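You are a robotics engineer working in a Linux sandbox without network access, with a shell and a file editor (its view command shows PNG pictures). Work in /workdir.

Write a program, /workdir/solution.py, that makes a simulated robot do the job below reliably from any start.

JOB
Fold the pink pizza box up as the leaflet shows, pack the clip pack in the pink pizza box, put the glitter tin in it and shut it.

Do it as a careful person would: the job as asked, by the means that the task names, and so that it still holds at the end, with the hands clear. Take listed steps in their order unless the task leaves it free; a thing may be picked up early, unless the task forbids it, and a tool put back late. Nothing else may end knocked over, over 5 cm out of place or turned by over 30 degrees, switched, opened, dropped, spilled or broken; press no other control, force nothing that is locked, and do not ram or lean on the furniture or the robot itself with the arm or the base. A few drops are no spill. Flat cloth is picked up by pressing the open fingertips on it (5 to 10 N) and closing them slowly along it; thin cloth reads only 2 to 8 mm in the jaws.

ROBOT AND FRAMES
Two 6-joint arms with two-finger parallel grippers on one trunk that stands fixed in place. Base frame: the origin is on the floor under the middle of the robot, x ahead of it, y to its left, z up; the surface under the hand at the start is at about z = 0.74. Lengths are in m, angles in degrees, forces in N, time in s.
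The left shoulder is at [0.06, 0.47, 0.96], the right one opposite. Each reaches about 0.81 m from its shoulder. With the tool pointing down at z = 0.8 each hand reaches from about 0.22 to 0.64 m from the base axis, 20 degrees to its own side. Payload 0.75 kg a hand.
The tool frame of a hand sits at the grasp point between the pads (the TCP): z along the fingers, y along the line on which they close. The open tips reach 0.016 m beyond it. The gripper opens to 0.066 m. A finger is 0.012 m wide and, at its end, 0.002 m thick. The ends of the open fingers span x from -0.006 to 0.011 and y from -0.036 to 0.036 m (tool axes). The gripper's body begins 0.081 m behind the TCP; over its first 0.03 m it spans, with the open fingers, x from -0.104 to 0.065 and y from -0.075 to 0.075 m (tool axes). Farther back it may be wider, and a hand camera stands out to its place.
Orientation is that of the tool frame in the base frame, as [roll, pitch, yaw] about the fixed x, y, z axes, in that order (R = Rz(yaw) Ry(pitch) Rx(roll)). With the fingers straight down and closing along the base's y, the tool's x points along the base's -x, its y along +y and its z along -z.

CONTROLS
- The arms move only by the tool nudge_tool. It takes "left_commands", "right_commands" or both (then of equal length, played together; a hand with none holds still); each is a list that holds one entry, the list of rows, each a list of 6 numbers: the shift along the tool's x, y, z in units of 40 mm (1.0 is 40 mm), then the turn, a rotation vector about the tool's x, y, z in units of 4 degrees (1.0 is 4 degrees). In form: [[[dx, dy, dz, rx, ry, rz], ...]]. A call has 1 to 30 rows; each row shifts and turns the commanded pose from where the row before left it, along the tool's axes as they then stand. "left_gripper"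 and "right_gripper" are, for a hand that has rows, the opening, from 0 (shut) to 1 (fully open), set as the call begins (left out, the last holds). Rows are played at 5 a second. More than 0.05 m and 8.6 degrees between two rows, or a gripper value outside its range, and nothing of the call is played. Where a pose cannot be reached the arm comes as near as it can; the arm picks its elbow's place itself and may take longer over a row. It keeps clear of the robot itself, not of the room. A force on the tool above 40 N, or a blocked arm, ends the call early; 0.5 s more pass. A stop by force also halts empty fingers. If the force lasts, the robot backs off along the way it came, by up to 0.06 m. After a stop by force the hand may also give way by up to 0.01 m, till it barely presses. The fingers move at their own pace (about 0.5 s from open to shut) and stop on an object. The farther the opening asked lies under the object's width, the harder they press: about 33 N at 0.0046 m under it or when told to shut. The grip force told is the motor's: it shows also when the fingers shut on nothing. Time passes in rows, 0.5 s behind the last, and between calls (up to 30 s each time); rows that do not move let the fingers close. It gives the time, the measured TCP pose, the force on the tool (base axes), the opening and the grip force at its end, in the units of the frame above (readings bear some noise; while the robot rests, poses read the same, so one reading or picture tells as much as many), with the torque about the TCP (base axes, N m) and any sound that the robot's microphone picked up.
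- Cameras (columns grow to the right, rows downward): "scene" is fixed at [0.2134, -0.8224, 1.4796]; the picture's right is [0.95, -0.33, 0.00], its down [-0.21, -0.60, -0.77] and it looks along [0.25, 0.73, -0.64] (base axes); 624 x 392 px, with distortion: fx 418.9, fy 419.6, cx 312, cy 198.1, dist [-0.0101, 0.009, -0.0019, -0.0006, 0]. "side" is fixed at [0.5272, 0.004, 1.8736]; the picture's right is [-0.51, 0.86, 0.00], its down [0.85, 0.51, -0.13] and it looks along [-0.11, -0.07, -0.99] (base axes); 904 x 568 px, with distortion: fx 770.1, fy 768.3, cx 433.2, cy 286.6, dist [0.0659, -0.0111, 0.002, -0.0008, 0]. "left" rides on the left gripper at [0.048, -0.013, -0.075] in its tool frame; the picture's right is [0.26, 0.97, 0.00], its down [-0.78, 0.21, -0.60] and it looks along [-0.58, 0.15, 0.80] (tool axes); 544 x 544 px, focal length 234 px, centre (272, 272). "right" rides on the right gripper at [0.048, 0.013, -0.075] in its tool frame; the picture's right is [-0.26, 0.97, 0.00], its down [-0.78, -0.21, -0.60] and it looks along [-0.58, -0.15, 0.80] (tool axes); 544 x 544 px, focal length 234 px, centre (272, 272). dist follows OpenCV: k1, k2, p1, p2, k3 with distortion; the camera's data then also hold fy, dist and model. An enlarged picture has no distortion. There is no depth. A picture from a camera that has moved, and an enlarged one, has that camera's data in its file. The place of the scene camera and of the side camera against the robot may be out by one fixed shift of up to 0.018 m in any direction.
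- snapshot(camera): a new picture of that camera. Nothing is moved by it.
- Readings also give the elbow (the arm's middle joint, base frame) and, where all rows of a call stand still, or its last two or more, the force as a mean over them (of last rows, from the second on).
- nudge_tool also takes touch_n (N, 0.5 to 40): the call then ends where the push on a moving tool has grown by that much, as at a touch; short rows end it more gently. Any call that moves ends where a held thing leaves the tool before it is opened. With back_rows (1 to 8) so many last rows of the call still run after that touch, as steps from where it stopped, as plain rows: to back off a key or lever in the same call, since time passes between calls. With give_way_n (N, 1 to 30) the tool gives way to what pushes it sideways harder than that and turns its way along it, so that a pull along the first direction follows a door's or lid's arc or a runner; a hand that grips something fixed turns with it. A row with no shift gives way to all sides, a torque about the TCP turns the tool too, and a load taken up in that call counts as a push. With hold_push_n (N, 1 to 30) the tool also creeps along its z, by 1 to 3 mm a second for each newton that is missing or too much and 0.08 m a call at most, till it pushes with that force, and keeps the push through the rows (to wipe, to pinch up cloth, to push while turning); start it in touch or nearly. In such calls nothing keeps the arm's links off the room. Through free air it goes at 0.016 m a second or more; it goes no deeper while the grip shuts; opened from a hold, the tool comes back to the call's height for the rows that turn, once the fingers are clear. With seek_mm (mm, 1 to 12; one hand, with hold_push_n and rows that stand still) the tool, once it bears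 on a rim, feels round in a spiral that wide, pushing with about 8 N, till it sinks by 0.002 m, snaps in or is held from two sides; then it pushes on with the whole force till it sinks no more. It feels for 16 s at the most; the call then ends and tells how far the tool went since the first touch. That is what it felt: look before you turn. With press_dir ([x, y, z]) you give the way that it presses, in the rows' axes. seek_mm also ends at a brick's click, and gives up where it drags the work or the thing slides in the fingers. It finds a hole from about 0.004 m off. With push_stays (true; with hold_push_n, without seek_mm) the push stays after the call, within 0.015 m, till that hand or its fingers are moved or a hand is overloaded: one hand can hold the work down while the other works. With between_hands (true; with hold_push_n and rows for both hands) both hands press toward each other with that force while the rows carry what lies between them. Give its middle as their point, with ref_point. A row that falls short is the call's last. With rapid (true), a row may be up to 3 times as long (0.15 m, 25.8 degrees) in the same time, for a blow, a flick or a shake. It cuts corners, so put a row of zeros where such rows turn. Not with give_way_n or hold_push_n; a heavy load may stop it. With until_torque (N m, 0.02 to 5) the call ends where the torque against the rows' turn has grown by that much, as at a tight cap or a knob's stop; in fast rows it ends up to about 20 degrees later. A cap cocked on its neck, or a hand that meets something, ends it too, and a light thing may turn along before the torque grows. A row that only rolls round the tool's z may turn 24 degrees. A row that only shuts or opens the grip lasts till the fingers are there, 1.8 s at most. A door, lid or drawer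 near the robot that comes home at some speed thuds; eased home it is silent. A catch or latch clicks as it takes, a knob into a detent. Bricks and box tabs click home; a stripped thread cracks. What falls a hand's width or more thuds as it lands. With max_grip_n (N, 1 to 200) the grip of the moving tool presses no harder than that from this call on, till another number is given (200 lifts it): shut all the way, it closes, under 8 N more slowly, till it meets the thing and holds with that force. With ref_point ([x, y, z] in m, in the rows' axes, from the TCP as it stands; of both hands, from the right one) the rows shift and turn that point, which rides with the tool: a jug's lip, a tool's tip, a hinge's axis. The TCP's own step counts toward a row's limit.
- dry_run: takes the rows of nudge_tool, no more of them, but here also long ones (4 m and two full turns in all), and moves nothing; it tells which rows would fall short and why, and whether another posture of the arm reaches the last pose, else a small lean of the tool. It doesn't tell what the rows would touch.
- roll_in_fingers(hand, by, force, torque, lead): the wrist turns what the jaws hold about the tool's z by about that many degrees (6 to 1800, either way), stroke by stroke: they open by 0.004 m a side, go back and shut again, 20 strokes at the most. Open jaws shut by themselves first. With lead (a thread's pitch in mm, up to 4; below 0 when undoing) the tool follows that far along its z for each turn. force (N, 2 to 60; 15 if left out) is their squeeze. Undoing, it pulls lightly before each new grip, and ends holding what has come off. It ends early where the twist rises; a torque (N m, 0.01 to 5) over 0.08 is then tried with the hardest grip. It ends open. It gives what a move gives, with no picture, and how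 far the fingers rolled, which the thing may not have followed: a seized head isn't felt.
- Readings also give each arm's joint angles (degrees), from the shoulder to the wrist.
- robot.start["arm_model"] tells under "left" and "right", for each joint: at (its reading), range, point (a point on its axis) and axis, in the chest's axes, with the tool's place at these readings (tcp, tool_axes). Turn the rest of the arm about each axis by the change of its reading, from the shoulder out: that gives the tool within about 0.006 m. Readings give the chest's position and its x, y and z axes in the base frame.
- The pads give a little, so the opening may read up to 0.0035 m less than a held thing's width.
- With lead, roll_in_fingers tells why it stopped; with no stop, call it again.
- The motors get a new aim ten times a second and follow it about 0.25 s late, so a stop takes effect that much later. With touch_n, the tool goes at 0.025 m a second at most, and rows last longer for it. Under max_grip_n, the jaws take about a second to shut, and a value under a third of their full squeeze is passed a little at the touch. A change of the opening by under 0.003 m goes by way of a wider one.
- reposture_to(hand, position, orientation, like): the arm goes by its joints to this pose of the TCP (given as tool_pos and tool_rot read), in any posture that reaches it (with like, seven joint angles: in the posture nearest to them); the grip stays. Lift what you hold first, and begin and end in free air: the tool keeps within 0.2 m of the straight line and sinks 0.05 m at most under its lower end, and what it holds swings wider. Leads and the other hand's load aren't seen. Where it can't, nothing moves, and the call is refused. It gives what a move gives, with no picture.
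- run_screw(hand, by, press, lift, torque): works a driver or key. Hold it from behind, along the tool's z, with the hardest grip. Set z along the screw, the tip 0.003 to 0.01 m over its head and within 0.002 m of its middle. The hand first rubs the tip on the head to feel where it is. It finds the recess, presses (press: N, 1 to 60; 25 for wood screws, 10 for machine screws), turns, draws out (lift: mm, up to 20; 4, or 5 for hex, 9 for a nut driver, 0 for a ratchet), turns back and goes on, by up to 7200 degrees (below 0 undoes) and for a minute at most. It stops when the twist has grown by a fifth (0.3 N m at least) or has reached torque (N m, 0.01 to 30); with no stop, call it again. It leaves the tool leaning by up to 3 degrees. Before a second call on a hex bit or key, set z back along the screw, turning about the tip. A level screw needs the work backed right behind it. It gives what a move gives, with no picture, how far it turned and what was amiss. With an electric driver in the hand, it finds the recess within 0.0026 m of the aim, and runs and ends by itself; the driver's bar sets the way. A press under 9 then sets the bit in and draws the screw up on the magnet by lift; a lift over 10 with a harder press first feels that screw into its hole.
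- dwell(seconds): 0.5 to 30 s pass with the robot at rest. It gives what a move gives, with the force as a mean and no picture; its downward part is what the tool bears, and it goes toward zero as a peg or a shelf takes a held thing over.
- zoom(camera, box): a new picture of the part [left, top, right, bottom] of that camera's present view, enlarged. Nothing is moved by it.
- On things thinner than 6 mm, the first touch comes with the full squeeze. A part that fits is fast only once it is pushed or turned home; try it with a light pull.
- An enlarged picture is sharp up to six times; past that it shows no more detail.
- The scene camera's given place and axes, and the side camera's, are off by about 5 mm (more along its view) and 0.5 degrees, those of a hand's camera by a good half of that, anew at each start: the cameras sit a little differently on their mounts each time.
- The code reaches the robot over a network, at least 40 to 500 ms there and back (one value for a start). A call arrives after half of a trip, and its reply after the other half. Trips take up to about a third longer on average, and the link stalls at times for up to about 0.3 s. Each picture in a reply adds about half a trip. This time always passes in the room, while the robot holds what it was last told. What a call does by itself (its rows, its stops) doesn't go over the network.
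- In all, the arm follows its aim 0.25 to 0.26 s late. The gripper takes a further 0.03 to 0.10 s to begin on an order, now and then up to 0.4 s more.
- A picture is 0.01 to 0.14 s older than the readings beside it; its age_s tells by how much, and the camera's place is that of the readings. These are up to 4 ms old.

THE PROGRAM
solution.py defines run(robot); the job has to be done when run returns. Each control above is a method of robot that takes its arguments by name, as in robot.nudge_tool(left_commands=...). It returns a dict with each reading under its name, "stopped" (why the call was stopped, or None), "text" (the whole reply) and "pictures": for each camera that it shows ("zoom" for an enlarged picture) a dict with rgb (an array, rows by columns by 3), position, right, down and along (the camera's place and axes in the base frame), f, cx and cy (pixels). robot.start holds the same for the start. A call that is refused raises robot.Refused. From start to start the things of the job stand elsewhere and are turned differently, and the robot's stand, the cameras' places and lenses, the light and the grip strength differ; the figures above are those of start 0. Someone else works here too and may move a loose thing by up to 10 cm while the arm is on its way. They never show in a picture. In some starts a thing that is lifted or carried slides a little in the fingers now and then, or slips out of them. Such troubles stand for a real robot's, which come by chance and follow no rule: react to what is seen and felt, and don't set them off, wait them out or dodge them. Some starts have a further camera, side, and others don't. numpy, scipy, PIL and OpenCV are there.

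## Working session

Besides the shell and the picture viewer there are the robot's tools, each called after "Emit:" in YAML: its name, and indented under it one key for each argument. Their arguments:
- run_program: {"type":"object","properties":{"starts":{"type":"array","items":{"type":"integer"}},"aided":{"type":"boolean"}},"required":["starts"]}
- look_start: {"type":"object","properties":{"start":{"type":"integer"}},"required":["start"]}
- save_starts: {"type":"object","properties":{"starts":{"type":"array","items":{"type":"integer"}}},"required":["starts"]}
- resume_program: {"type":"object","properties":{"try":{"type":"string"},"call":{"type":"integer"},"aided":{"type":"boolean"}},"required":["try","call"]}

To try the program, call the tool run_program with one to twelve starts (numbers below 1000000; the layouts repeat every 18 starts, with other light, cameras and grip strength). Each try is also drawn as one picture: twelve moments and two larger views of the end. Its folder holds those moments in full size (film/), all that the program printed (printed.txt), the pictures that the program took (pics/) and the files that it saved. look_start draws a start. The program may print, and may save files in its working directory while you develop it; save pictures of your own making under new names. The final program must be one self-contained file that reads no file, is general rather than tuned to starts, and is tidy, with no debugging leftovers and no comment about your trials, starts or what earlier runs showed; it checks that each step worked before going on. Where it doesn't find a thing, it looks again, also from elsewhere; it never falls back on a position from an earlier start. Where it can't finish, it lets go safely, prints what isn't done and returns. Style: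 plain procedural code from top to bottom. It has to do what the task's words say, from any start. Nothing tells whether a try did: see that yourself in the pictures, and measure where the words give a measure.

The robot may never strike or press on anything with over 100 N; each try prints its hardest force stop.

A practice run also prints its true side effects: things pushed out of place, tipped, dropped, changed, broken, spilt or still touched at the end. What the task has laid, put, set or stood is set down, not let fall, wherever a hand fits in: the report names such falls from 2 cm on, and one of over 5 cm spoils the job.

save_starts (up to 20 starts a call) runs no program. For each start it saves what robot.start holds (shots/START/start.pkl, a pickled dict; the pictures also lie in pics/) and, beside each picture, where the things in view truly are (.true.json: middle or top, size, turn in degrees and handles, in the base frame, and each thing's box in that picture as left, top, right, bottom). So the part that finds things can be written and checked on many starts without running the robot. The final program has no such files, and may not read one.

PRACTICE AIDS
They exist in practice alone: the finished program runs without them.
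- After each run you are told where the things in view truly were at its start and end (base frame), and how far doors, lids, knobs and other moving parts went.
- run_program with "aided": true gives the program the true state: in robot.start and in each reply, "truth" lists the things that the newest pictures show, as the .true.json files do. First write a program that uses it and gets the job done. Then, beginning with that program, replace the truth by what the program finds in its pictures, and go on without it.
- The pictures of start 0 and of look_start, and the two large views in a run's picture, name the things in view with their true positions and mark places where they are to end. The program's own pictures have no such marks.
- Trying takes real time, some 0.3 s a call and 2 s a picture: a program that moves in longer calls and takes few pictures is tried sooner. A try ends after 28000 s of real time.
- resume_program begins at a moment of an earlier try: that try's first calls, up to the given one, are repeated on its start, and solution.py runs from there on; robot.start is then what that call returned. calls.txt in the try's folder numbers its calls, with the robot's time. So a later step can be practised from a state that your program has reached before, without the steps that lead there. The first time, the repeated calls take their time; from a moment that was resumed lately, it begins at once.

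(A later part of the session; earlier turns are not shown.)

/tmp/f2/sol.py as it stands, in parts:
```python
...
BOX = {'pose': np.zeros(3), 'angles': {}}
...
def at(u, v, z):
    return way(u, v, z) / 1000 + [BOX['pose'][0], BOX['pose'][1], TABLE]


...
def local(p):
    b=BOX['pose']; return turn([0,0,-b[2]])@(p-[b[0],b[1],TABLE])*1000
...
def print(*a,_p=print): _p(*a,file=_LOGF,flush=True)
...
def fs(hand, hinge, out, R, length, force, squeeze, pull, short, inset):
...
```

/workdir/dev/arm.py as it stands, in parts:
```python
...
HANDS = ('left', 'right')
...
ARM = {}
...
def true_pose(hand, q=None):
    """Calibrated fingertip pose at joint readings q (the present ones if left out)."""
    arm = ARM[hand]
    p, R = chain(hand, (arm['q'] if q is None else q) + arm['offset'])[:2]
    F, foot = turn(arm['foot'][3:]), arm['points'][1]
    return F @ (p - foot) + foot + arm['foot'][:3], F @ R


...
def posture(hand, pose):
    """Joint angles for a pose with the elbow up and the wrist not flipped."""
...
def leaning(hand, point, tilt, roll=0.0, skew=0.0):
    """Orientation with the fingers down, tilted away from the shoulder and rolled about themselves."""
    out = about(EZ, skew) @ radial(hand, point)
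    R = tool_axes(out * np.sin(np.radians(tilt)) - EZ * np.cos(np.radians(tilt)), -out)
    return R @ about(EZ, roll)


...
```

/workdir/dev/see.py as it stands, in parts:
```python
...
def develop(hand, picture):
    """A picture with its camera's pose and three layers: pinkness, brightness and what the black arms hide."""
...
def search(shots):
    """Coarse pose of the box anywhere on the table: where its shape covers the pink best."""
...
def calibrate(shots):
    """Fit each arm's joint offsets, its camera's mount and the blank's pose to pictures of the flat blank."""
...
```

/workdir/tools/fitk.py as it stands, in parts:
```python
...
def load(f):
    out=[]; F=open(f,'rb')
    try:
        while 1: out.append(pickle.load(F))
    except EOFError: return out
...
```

```bash
cd /workdir && cat > tools/tc.py <<'E'
import sys,json; a=sys.argv[1]; sys.argv=['x']; exec(open('/workdir/tools/trk.py').read().split("if __name__")[0])
for d in sorted(glob.glob(W+'runs/'+a)):
    shots=[]; fs=sorted(glob.glob(d+'/snap*.pkl')); ref=pickle.load(open(fs[12],'rb'))[3]
    for f in fs[:12]:
        kw,pics,truth,A,B=pickle.load(open(f,'rb')); ARM.update(A); h=kw['camera']; shots.append(develop(h,pics[h]))
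    true=B['pose']; BOX.update(pose=np.array([.36,-.1,0]),angles={}); t=time.time(); BOX['pose']=search(shots); print(d[-7:],'search err',(BOX['pose']-true)*[1000,1000,57.3],'%.1fs'%(time.time()-t))
    n=[calibrate(shots) for _ in range(2)]; print(n,'err',(BOX['pose']-true)*[1000,1000,57.3],'%.1fs'%(time.time()-t),end=' ')
    for h in HANDS:
      for uv in ((0,100),(100,-270) if h=='right' else (0,400)):
        p=at(*uv,5); q=posture(h,(p,leaning(h,p,20))); mine=ARM[h]; ARM[h]=ref[h]; p2=true_pose(h,q)[0]; ARM[h]=mine; keep=BOX['pose']; BOX['pose']=true; print(h[0],local(p2)-[*uv,5],end=' '); BOX['pose']=keep
    print()
E
time python3 tools/tc.py '034*'
```

```text
_start0 search err [-3.9  4.9 -3.1] 0.8s
cal [0.6 0.3 0.5 0.5 1.1 0.7 0.5 0.5 0.4 0.5 0.9 0.4] [442.5 -89.6  24.2]
cal [0.6 0.2 0.6 0.5 0.7 0.6 0.4 0.3 0.6 0.5 0.7 0.3] [442.5 -89.3  24.3]
[6, 6] err [4.6 1.5 0.2] 30.9s l [ 0.2 -0.   0.4] l [-0.2  0.3  0.4] r [ 0.5 -0.3  1.3] r [0.7 0.6 1.4] 
_start1 search err [ 3.6 -0.9 -0.2] 0.9s
cal [0.6 3.8 0.4 1.1 1.1 0.8 0.6 0.9 0.5 0.5 0.5 0.5] [ 285.4 -100.6  -11.9]
cal [0.6 0.2 0.4 1.  0.8 0.5 0.4 0.9 0.4 0.3 0.6 0.7] [ 284.7 -100.9  -12. ]
[np.int64(5), 6] err [-1.6  2.2 -0.2] 33.8s l [ 0.1  0.1 -0. ] l [ 0.4  0.4 -0.3] r [ 0.7  0.3 -0.3] r [-0.5 -0.2 -0.5] 
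start15 search err [-6.2  6.4 -2. ] 1.1s
cal [0.7 0.8 0.8 1.1 0.9 0.8 0.5 1.  1.  0.4 0.3 0.6] [423.8 -97.6 -12.7]
cal [0.7 0.5 0.8 0.7 1.  0.7 0.4 1.1 1.  0.3 0.4 0.8] [423.9 -97.4 -12.7]
[6, 6] err [7.6 1.  0.3] 37.1s l [-0.2 -0.4  0.7] l [ 0.7 -0.6  0.9] r [ 0.6 -0.   2.5] r [-0.8  0.1  2.4] 
start17 search err [ 1.1 -2.9 -2.6] 1.1s
cal [0.3 0.4 0.6 0.3 0.7 0.7 0.2 0.8 0.5 0.8 1.  0.7] [390.1 -75.8  -0.1]
cal [0.4 0.4 0.5 0.3 0.4 0.8 0.2 0.8 0.5 0.8 0.3 0.7] [390.2 -75.8  -0.1]
[6, 6] err [-0.8  1.3  0.3] 31.9s l [ 0.1 -0.  -0.3] l [-0.3  0.  -0.1] r [0.2 0.  0.4] r [0.1 0.1 0.3] 
_start2 search err [ 0.  11.1 -0.3] 1.1s
cal [0.4 0.3 0.3 0.5 0.6 0.3 0.5 0.4 0.4 0.5 0.9 0.4] [366.9 -98.6  -2.9]
cal [0.4 0.3 0.3 0.4 0.3 0.3 0.5 0.4 0.3 0.4 0.7 0.4] [366.8 -98.7  -2.9]
[6, 6] err [-1.2 -1.6 -0.2] 32.1s l [ 0.2 -0.   0.2] l [-0.  -0.1  0.2] r [ 0.1 -0.2 -0.9] r [-0.1 -0.5 -0.9] 
_start5 search err [5.2 6.5 3.7] 1.1s
cal [0.6 0.6 0.6 0.4 0.8 0.3 0.4 0.7 0.7 0.7 0.4 0.7] [ 362.  -105.2    5.1]
cal [0.6 0.5 0.5 0.5 0.2 0.3 0.3 0.7 0.6 0.6 0.6 0.6] [ 361.8 -105.3    5.1]
[6, 6] err [ 5.1 -0.8 -0.2] 39.9s l [-0.   0.2  0.9] l [0.4 0.2 0.7] r [ 0.6 -0.3  0.9] r [-0.4  0.   0.7] 
_start6 search err [ 3.1 -4.5  0.7] 1.1s
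cal [0.8 0.5 0.3 0.6 1.2 0.7 0.2 0.3 0.4 0.5 2.1 0.9] [308.3 -74.3  23.6]
cal [0.7 0.5 0.3 0.5 0.4 0.6 0.2 0.3 0.4 0.5 1.6 0.8] [308.3 -74.3  23.6]
[np.int64(5), 6] err [-2.5  1.1  0.3] 36.4s l [-0.2 -0.7 -1.3] l [-1.7 -1.3 -0.3] r [-0.   0.  -0.1] r [-0.  -0.  -0.1] 
real	4m5.654s
user	4m6.573s
sys	0m0.259s
```

```bash
cd /workdir && ls -la . dev tools && wc -l dev/*.py && cat b.sh mk.sh && cat dev/arm.py dev/box.py
```

```text
.:
total 124
drwxr-xr-x  9 agent agent  4096 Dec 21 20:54 .
drwxr-xr-x 22 root  root   4096 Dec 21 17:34 ..
-rwxr-xr-x  1 agent agent   102 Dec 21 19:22 b.sh
drwxr-xr-x  2 agent agent  4096 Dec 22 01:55 dev
-rwxr-xr-x  1 agent agent   101 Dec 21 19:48 e.sh
-rwxr-xr-x  1 agent agent   196 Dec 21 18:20 lg.sh
-rwxr-xr-x  1 agent agent   326 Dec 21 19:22 mk.sh
drwxr-xr-x  2 agent agent  4096 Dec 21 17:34 pics
drwxr-xr-x 71 agent agent  4096 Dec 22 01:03 runs
-rwxr-xr-x  1 agent agent   251 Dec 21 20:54 s.sh
drwxr-xr-x 40 agent agent  4096 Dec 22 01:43 shots
-rw-r--r--  1 agent agent 54838 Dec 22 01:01 solution.py
drwxr-xr-x  3 agent agent  4096 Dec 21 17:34 start0
drwxr-xr-x  2 agent agent  4096 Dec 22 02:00 tools
drwxr-xr-x  2 agent agent  4096 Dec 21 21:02 view

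dev:
total 168
drwxr-xr-x 2 agent agent  4096 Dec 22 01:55 .
drwxr-xr-x 9 agent agent  4096 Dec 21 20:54 ..
-rw-r--r-- 1 agent agent 12537 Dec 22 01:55 arm.py
-rw-r--r-- 1 agent agent  2805 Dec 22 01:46 box.py
-rw-r--r-- 1 agent agent  4473 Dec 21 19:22 cal0.py
-rw-r--r-- 1 agent agent  5309 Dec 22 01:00 dbg.py
-rw-r--r-- 1 agent agent  1218 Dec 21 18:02 e1.py
-rw-r--r-- 1 agent agent   306 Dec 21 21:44 e10.py
-rw-r--r-- 1 agent agent  1692 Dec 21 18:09 e2.py
-rw-r--r-- 1 agent agent  1275 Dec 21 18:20 e3.py
-rw-r--r-- 1 agent agent  1978 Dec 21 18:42 e4.py
-rw-r--r-- 1 agent agent  2352 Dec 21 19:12 e5.py
-rw-r--r-- 1 agent agent  1286 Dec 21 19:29 e6.py
-rw-r--r-- 1 agent agent   585 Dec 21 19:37 e7.py
-rw-r--r-- 1 agent agent   281 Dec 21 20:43 e8.py
-rw-r--r-- 1 agent agent  2462 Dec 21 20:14 e9.py
-rw-r--r-- 1 agent agent  3521 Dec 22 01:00 job.py
-rw-r--r-- 1 agent agent  1950 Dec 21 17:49 lib0.py
-rw-r--r-- 1 agent agent  2472 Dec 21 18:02 model0.py
-rw-r--r-- 1 agent agent 25596 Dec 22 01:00 moves.py
-rw-r--r-- 1 agent agent   200 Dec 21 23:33 s1.py
-rw-r--r-- 1 agent agent   352 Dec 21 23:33 s2.py
-rw-r--r-- 1 agent agent   413 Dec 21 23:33 s3.py
-rw-r--r-- 1 agent agent   639 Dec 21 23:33 s4.py
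-rw-r--r-- 1 agent agent   408 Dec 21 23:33 s5.py
-rw-r--r-- 1 agent agent   443 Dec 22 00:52 s6.py
-rw-r--r-- 1 agent agent  1878 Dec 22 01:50 s7.py
-rw-r--r-- 1 agent agent 15384 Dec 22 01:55 see.py

tools:
total 112
drwxr-xr-x 2 agent agent  4096 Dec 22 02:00 .
drwxr-xr-x 9 agent agent  4096 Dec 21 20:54 ..
-rw-r--r-- 1 agent agent  3419 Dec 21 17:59 calib.py
-rw-r--r-- 1 agent agent  1747 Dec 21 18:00 calib2.py
-rw-r--r-- 1 agent agent   766 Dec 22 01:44 col.py
-rw-r--r-- 1 agent agent   458 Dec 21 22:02 ed.py
-rw-r--r-- 1 agent agent  4386 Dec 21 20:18 fake.py
-rw-r--r-- 1 agent agent   925 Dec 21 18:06 fing.py
-rw-r--r-- 1 agent agent  1422 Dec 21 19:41 fitk.py
-rw-r--r-- 1 agent agent  1246 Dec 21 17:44 geo.py
-rw-r--r-- 1 agent agent   574 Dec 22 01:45 gmove.py
-rw-r--r-- 1 agent agent   463 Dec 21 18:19 m.py
-rw-r--r-- 1 agent agent  1133 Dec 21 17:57 maps.py
-rw-r--r-- 1 agent agent   701 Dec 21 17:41 mont.py
-rw-r--r-- 1 agent agent   523 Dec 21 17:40 ov.py
-rw-r--r-- 1 agent agent  1543 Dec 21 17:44 rect.py
-rw-r--r-- 1 agent agent  2131 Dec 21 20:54 see.py
-rw-r--r-- 1 agent agent  1256 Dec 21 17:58 servo.py
-rw-r--r-- 1 agent agent   613 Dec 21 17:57 servo2.py
-rw-r--r-- 1 agent agent  1245 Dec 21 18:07 servo3.py
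-rw-r--r-- 1 agent agent 11054 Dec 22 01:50 sim.py
-rw-r--r-- 1 agent agent  1018 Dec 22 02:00 tc.py
-rw-r--r-- 1 agent agent  1224 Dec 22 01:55 tg.py
-rw-r--r-- 1 agent agent   414 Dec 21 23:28 trace.py
-rw-r--r-- 1 agent agent  2163 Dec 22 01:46 trk.py
  290 dev/arm.py
   59 dev/box.py
   68 dev/cal0.py
   76 dev/dbg.py
   19 dev/e1.py
    7 dev/e10.py
   31 dev/e2.py
   22 dev/e3.py
   30 dev/e4.py
   39 dev/e5.py
   20 dev/e6.py
    8 dev/e7.py
    6 dev/e8.py
   30 dev/e9.py
   81 dev/job.py
   43 dev/lib0.py
   34 dev/model0.py
  512 dev/moves.py
    4 dev/s1.py
    6 dev/s2.py
    7 dev/s3.py
    9 dev/s4.py
    7 dev/s5.py
    7 dev/s6.py
   25 dev/s7.py
  273 dev/see.py
 1713 total
#!/bin/bash
cd /workdir; ./mk.sh dev/arm.py dev/box.py dev/dbg.py dev/cal0.py dev/moves.py dev/job.py
#!/bin/bash
cd /workdir; cat "$@" > solution.py
if [ -n "$RES" ]; then echo "RESUME='$(base64 -w0 $RES)'" >> solution.py; python3 -c "import pickle;print('resume at call',pickle.load(open('$RES','rb'))[1])"; else echo "RESUME=None" >> solution.py; fi
[ -z "$NOFAKE" ] && python3 tools/fake.py ${ST:-17} 2>&1 | tail -${TL:-25}
import numpy as np
import cv2
from scipy.optimize import least_squares
from scipy.spatial.transform import Rotation

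HANDS = ('left', 'right')
SIDE = {'left': 1, 'right': -1}
JOINTS = [0, 1, 3, 4, 5, 6]
DEADBAND = np.radians([0.10, 0.07, 0.38, 0.14, 0.17, 0.15])
STIFFNESS = np.array([80.0, 240.0, 260.0, 65.0, 110.0, 30.0])
TIP = np.array([0.0025, 0.0, 0.016])
EX, EY, EZ = np.eye(3)
ARM = {}
WORLD = {}


class GiveUp(Exception):
    pass


def turn(vector):
    return cv2.Rodrigues(np.asarray(vector, float))[0]


def turn_of(matrix):
    return Rotation.from_matrix(matrix).as_rotvec()


def about(axis, degrees):
    return turn(np.asarray(axis, float) * np.radians(degrees))


def unit(vector):
    vector = np.asarray(vector, float)
    return vector / np.linalg.norm(vector)


def cross(a, b):
    return np.stack([a[..., 1] * b[..., 2] - a[..., 2] * b[..., 1],
                     a[..., 2] * b[..., 0] - a[..., 0] * b[..., 2],
                     a[..., 0] * b[..., 1] - a[..., 1] * b[..., 0]], -1)


def chain(hand, q):
    """Pose of the fingertips, and axis and point of each joint, at joint angles q."""
    arm = ARM[hand]
    R, t, axes, points = np.eye(3), np.zeros(3), [], []
    for axis, point, angle in zip(arm['axes'], arm['points'], q - arm['at']):
        axes.append(R @ axis)
        points.append(R @ point + t)
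        step = turn(axis * angle)
        t = t + R @ (point - step @ point)
        R = R @ step
    return R @ arm['tip'] + t, R @ arm['tool'], np.array(axes), np.array(points)


def solve_joints(hand, pose, seed):
    """Joint angles for a fingertip pose, and by how much they miss it."""
    q = seed.copy()
    for _ in range(40):
        p, R, axes, points = chain(hand, q)
        miss = np.r_[pose[0] - p, 0.3 * turn_of(pose[1] @ R.T)]
        if np.abs(miss).max() < 2e-6:
            break
        J = np.vstack([cross(axes, p - points).T, 0.3 * axes.T])
        step = np.linalg.solve(J.T @ J + 1e-6 * np.eye(6), J.T @ miss)
        stuck = np.clip(q + step * 1e-3, *ARM[hand]['limits']) == q
        if stuck.any():
            J = J * ~stuck
            step = np.linalg.solve(J.T @ J + 1e-3 * np.eye(6), J.T @ miss)
            if np.abs(step).max() < 1e-4:
                break
        q = np.clip(q + step * min(1, 0.3 / (np.abs(step).max() + 1e-12)), *ARM[hand]['limits'])
    return q, np.abs(miss).max()


def take_readings(reply):
    WORLD['reply'] = reply
    for hand in HANDS:
        R = Rotation.from_euler('xyz', reply[hand + '_tool_rot'], degrees=True).as_matrix()
        read = np.radians(np.array(reply[hand + '_joint angles'])[JOINTS])
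        fine, _ = solve_joints(hand, (np.array(reply[hand + '_tool_pos']) + R @ TIP, R), read)
        ARM[hand]['q'] = fine if np.abs(fine - read).max() < 0.004 else read
        ARM[hand]['width'] = reply[hand + '_gripper_width']
        ARM[hand]['force'] = np.array(reply.get(hand + '_mean force', reply[hand + '_force']))


def set_up(robot):
    WORLD['robot'] = robot
    chest = np.array(robot.start['chest position'])
    for hand in HANDS:
        model = robot.start['arm_model'][hand]
        axes = np.array(model['axis'])[JOINTS]
        tool = Rotation.from_matrix(np.array(model['tool_axes']).T).as_matrix()
        limits = np.radians(np.array(model['range'])[JOINTS].T + [[4], [-4]])
        limits[0, 2] = np.radians(24)
        ARM[hand] = {'at': np.radians(np.array(model['at'])[JOINTS]), 'tool': tool, 'limits': limits,
                     'axes': axes / np.linalg.norm(axes, axis=1)[:, None],
                     'points': np.array(model['point'])[JOINTS] + chest,
                     'tip': np.array(model['tcp']) + chest + tool @ TIP,
                     'offset': np.zeros(6), 'mount': np.zeros(6), 'foot': np.zeros(6), 'lean': np.zeros(6),
                     'bias': np.zeros(6), 'push': np.zeros(3), 'grip': 0.066}
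    take_readings(robot.start)
    for hand in HANDS:
        ARM[hand]['aim'] = ARM[hand]['q'].copy()
        ARM[hand]['sent'] = ARM[hand]['q'].copy()


def true_pose(hand, q=None):
    """Calibrated fingertip pose at joint readings q (the present ones if left out)."""
    arm = ARM[hand]
    p, R = chain(hand, (arm['q'] if q is None else q) + arm['offset'])[:2]
    F, foot = turn(arm['foot'][3:]), arm['points'][1]
    return F @ (p - foot) + foot + arm['foot'][:3], F @ R


def joints_for(hand, pose, seed):
    """Joint readings at which the fingertips truly have this pose, and the miss."""
    arm = ARM[hand]
    F, foot = turn(arm['foot'][3:]), arm['points'][1]
    q, miss = solve_joints(hand, (F.T @ (pose[0] - arm['foot'][:3] - foot) + foot, F.T @ pose[1]), seed + arm['offset'])
    return q - arm['offset'], miss


def aimed(hand):
    return true_pose(hand, ARM[hand]['aim'])


def jump(hand, q):
    """Go to q by the joints; this also fixes the robot's commanded pose to a known one."""
    p, R = chain(hand, q)[:2]
    like = np.insert(np.degrees(q), 2, 0.0)
    reply = WORLD['robot'].reposture_to(hand=hand, position=list(map(float, p - R @ TIP)), like=list(map(float, like)),
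                                        orientation=list(map(float, Rotation.from_matrix(R).as_euler('xyz', degrees=True))))
    take_readings(reply)
    ARM[hand].update(aim=q.copy(), sent=q.copy(), lean=np.zeros(6), bias=np.zeros(6), push=np.zeros(3))


def order_for(hand, q, push):
    """The joint command that brings the arm to q, against its sag and friction, and makes the tips push."""
    arm = ARM[hand]
    p, _, axes, points = chain(hand, q)
    masses = ((0.8, (points[1] + points[2]) / 2, 2), (0.7, (points[2] + points[4]) / 2, 3),
              (0.9, 0.65 * points[4] + 0.35 * p, 3))
    weight = np.zeros(6)
    for mass, centre, joints in masses:
        weight[1:joints] += cross(axes, centre - points)[1:joints, 2] * mass * -9.8
    load = cross(axes, p - points) @ push
    band = DEADBAND + np.radians([0, 0.095 * abs(weight[1] + 0.5 * load[1]), 0, 0, 0, 0])
    arm['lean'] = np.clip(arm['lean'] + 6 * (q - arm['aim']) / band, -1, 1)
    arm['aim'] = q
    band[1:3] /= 1 + (push[2] / 16) ** 4
    return q + arm['lean'] * band - np.radians(0.13) * weight + load / STIFFNESS + arm['bias']


def row_between(hand, q, q2):
    (p, R), (p2, R2) = chain(hand, q)[:2], chain(hand, q2)[:2]
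    shift = R.T @ (p2 - R2 @ TIP - p + R @ TIP)
    return list(map(float, np.r_[shift / 0.04, np.degrees(turn_of(R.T @ R2)) / 4]))


def play(paths, grip=None, rest=0, push=None, restore=True, **options):
    """Play joint paths, one row for each entry; push gives the force that the tips exert at the end."""
    count = max(len(path) for path in paths.values()) + rest
    sent = {}
    for hand, path in paths.items():
        arm, sent[hand] = ARM[hand], []
        forces = np.array((push or {}).get(hand, arm['push']), float)
        if forces.ndim == 1:
            forces = np.linspace(arm['push'], forces, len(path) + 1)[1:]
        for k in range(count):
            sent[hand].append(order_for(hand, path[min(k, len(path) - 1)], forces[min(k, len(forces) - 1)]))
        arm['push'] = forces[-1]
    rows = {hand: [] for hand in paths}
    for k in range(count):
        for parts in range(1, 99):
            marks = {hand: np.linspace(ARM[hand]['sent'], sent[hand][k], parts + 1) for hand in paths}
            steps = {hand: [row_between(hand, a, b) for a, b in zip(marks[hand], marks[hand][1:])] for hand in paths}
            if all(np.linalg.norm(row[:3]) < 1.15 and np.linalg.norm(row[3:]) < 2.14 for hand in paths for row in steps[hand]):
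                break
        for hand in paths:
            rows[hand] += steps[hand]
            ARM[hand]['sent'] = sent[hand][k]
    for first in range(0, max(map(len, rows.values())), 30):
        call = dict(options)
        for hand in paths:
            call[hand + '_commands'] = [rows[hand][first:first + 30]]
            if grip and hand in grip and abs(np.clip(grip[hand], 0, 0.066) - ARM[hand]['grip']) > 0.0032:
                ARM[hand]['grip'] = float(np.clip(grip[hand], 0, 0.066))
                call[hand + '_gripper'] = ARM[hand]['grip'] / 0.066
        reply = WORLD['robot'].nudge_tool(**call)
        take_readings(reply)
        odd = [line for line in reply['text'].split('\n') if 'out of reach' in line]
        if reply['stopped'] or odd:
            print('CUT', (reply['stopped'] or '')[:80], odd, sys._getframe(2).f_code.co_name, sys._getframe(2).f_lineno)
            others = {hand: (ARM[hand]['aim'], ARM[hand]['push']) for hand in HANDS if hand not in paths and reply['stopped']}
            for hand in list(paths) + list(others):
                ARM[hand].update(aim=ARM[hand]['q'].copy(), lean=np.zeros(6), push=np.zeros(3))
                ARM[hand]['sent'] = order_for(hand, ARM[hand]['aim'], np.zeros(3))
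            for hand, (aim, force) in others.items():
                if force.any() and restore:
                    say('lost', hand)
                    play({hand: [aim]}, push={hand: force}, restore=False)
                    say('again', hand)
            return False
    return True


def line(hand, poses, step=0.02, twist=6.0, start=None):
    """Joint path along straight lines through fingertip poses."""
    q = ARM[hand]['aim'] if start is None else start
    p, R = true_pose(hand, q)
    path = []
    for p2, R2 in poses:
        spin = turn_of(R2 @ R.T)
        count = int(max(1, np.ceil(np.linalg.norm(p2 - p) / step - 1e-3), np.ceil(np.degrees(np.linalg.norm(spin)) / twist - 1e-3)))
        for k in range(1, count + 1):
            q, miss = joints_for(hand, (p + (p2 - p) * k / count, turn(spin * k / count) @ R), q)
            if miss > 0.015:
                raise GiveUp('the %s hand cannot reach the box' % hand)
            path.append(q)
        p, R = p2, R2
    return path


def sweep(hand, goal, start=None):
    """Joint path straight in the joints to the joint angles goal."""
    start = ARM[hand]['aim'] if start is None else start
    marks = [chain(hand, start + (goal - start) * k / 8)[:2] for k in range(9)]
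    count = max(max(np.linalg.norm(b[0] - a[0]) / 0.025, np.degrees(np.linalg.norm(turn_of(b[1] @ a[1].T))) / 6.0)
                for a, b in zip(marks, marks[1:]))
    count = int(max(1, np.ceil(8 * count)))
    return [start + (goal - start) * k / count for k in range(1, count + 1)]


def posture(hand, pose):
    """Joint angles for a pose with the elbow up and the wrist not flipped."""
    arm = ARM[hand]
    way = pose[0] - arm['points'][1]
    best = None
    for roll in (0, -100, 100):
        seed = np.radians([-SIDE[hand] * np.degrees(np.arctan2(way[1], way[0])), 25, 85, 0, 55, roll])
        q, miss = joints_for(hand, pose, seed)
        if miss < 0.001 and abs(q[3]) < np.radians(110):
            return q
    return best


def ease(hand, poses):
    """How well the arm gets through these poses: 1 when far from a stretched elbow or straight wrist, under 0 not at all."""
    q, worst = posture(hand, poses[0]), 1.0
    if q is None:
        return -9.0
    for pose in poses:
        before = q
        q, miss = joints_for(hand, pose, q)
        if miss > 0.001 or q[4] * before[4] < 0:
            return -5.0
        angles = np.degrees(q)
        worst = min(worst, (abs(angles[4]) - 4) / 14, (angles[2] - 24) / 12, (66 - angles[1]) / 6, (168 - max(abs(angles[3]), abs(angles[5]))) / 15)
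    return worst


def tool_axes(pointing, camera_side):
    """Tool orientation from the way the fingers point and the side on which the camera sits."""
    z = unit(pointing)
    x = unit(camera_side - z * (z @ camera_side))
    return np.column_stack([x, np.cross(z, x), z])


def radial(hand, point):
    return unit((np.asarray(point) - ARM[hand]['points'][1]) * [1, 1, 0])


def leaning(hand, point, tilt, roll=0.0, skew=0.0):
    """Orientation with the fingers down, tilted away from the shoulder and rolled about themselves."""
    out = about(EZ, skew) @ radial(hand, point)
    R = tool_axes(out * np.sin(np.radians(tilt)) - EZ * np.cos(np.radians(tilt)), -out)
    return R @ about(EZ, roll)


def move(hand, poses, step=0.02, twist=6.0, grip=None, rest=0, push=None, **options):
    return play({hand: line(hand, poses, step, twist)}, None if grip is None else {hand: grip}, rest,
                None if push is None else {hand: push}, **options)


def trim(hand):
    """After a move in free air, take what the joints missed into the next commands."""
    arm = ARM[hand]
    arm['bias'] = arm['bias'] + 0.6 * np.clip(arm['aim'] - arm['q'], -0.02, 0.02) * (np.abs(arm['lean']) > 0.9)


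TABLE = 0.74
BOX = {'pose': np.zeros(3), 'angles': {}}


def mirrored(points, side):
    return [(side * u, v) for u, v in points]


def both_halves(points):
    return points + mirrored(points, -1)[::-1]


# The blank in mm: u runs away from the robot, v toward the front wall. Parent, hinge point, hinge axis, outline.
PANELS = {
    'base': (None, None, None, both_halves([(101.5, -106.5), (101.5, 106.5)])),
    'front': ('base', (0, 106.5), (1, 0), both_halves([(101.5, 106.5), (103, 114), (103, 155.7)])),
    'top': ('front', (0, 155.7), (1, 0), both_halves([(99, 155.7), (99, 162.4)])),
    'inner': ('top', (0, 162.4), (1, 0),
              both_halves([(99, 162.4), (96, 209.5), (73, 209.5), (71, 212.5), (41, 212.5), (39, 209.5)])),
    'back': ('base', (0, -106.5), (-1, 0), both_halves([(102, -155.8), (102, -106.5)])),
    'lid': ('back', (0, -155.8), (-1, 0), both_halves([(98, -359), (98, -155.8)])),
    'flap': ('lid', (0, -359), (-1, 0), both_halves([(81, -400.5), (93, -359)]))}
for NAME, SIGN in (('far', 1), ('near', -1)):
    PANELS[NAME] = ('base', (SIGN * 101.5, 0), (0, -SIGN),
                    mirrored([(101.5, -103.2), (150.7, -103.2), (150.7, 103.2), (101.5, 103.2)], SIGN))
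    PANELS[NAME + ' front ear'] = (NAME, (0, 103.2), (1, 0),
                                   mirrored([(104.5, 103.2), (149, 103.2), (149, 143.5), (139, 163), (104.5, 163)], SIGN))
    PANELS[NAME + ' back ear'] = (NAME, (0, -103.2), (-1, 0),
                                  mirrored([(104.5, -103.2), (104.5, -159.5), (139, -159.5), (149, -139), (149, -103.2)], SIGN))
    PANELS[NAME + ' wing'] = ('lid', (SIGN * 97, 0), (0, -SIGN),
                              mirrored([(98, -162), (98, -352), (138.5, -337), (138.5, -207), (131, -191), (122, -178),
                                        (113, -168.5), (106, -163.5)], SIGN))
SIGNS = {'far': 1, 'near': -1}


def way(u, v, z):
    return turn([0, 0, BOX['pose'][2]]) @ np.array([u, v, z], float)


def at(u, v, z):
    return way(u, v, z) / 1000 + [BOX['pose'][0], BOX['pose'][1], TABLE]


def frames(pose, angles):
    """For each panel, the matrix and offset that take a point of the flat blank (mm) to the base frame."""
    found = {'base': (turn([0, 0, pose[2]]) / 1000, np.array([pose[0], pose[1], TABLE]))}
    for name, (parent, point, axis, _) in PANELS.items():
        if parent:
            (M, t), hinge, R = found[parent], np.r_[point, 1.5], about(np.r_[axis, 0], angles.get(name, 0))
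            found[name] = (M @ R, t + M @ (hinge - R @ hinge))
    return found


def on(panel, point, changes=None):
    """Where a point of the flat blank is, with the hinges as last seen but for these changes."""
    M, t = frames(BOX['pose'], {**BOX['angles'], **(changes or {})})[panel]
    return M @ np.array(point, float) + t
```

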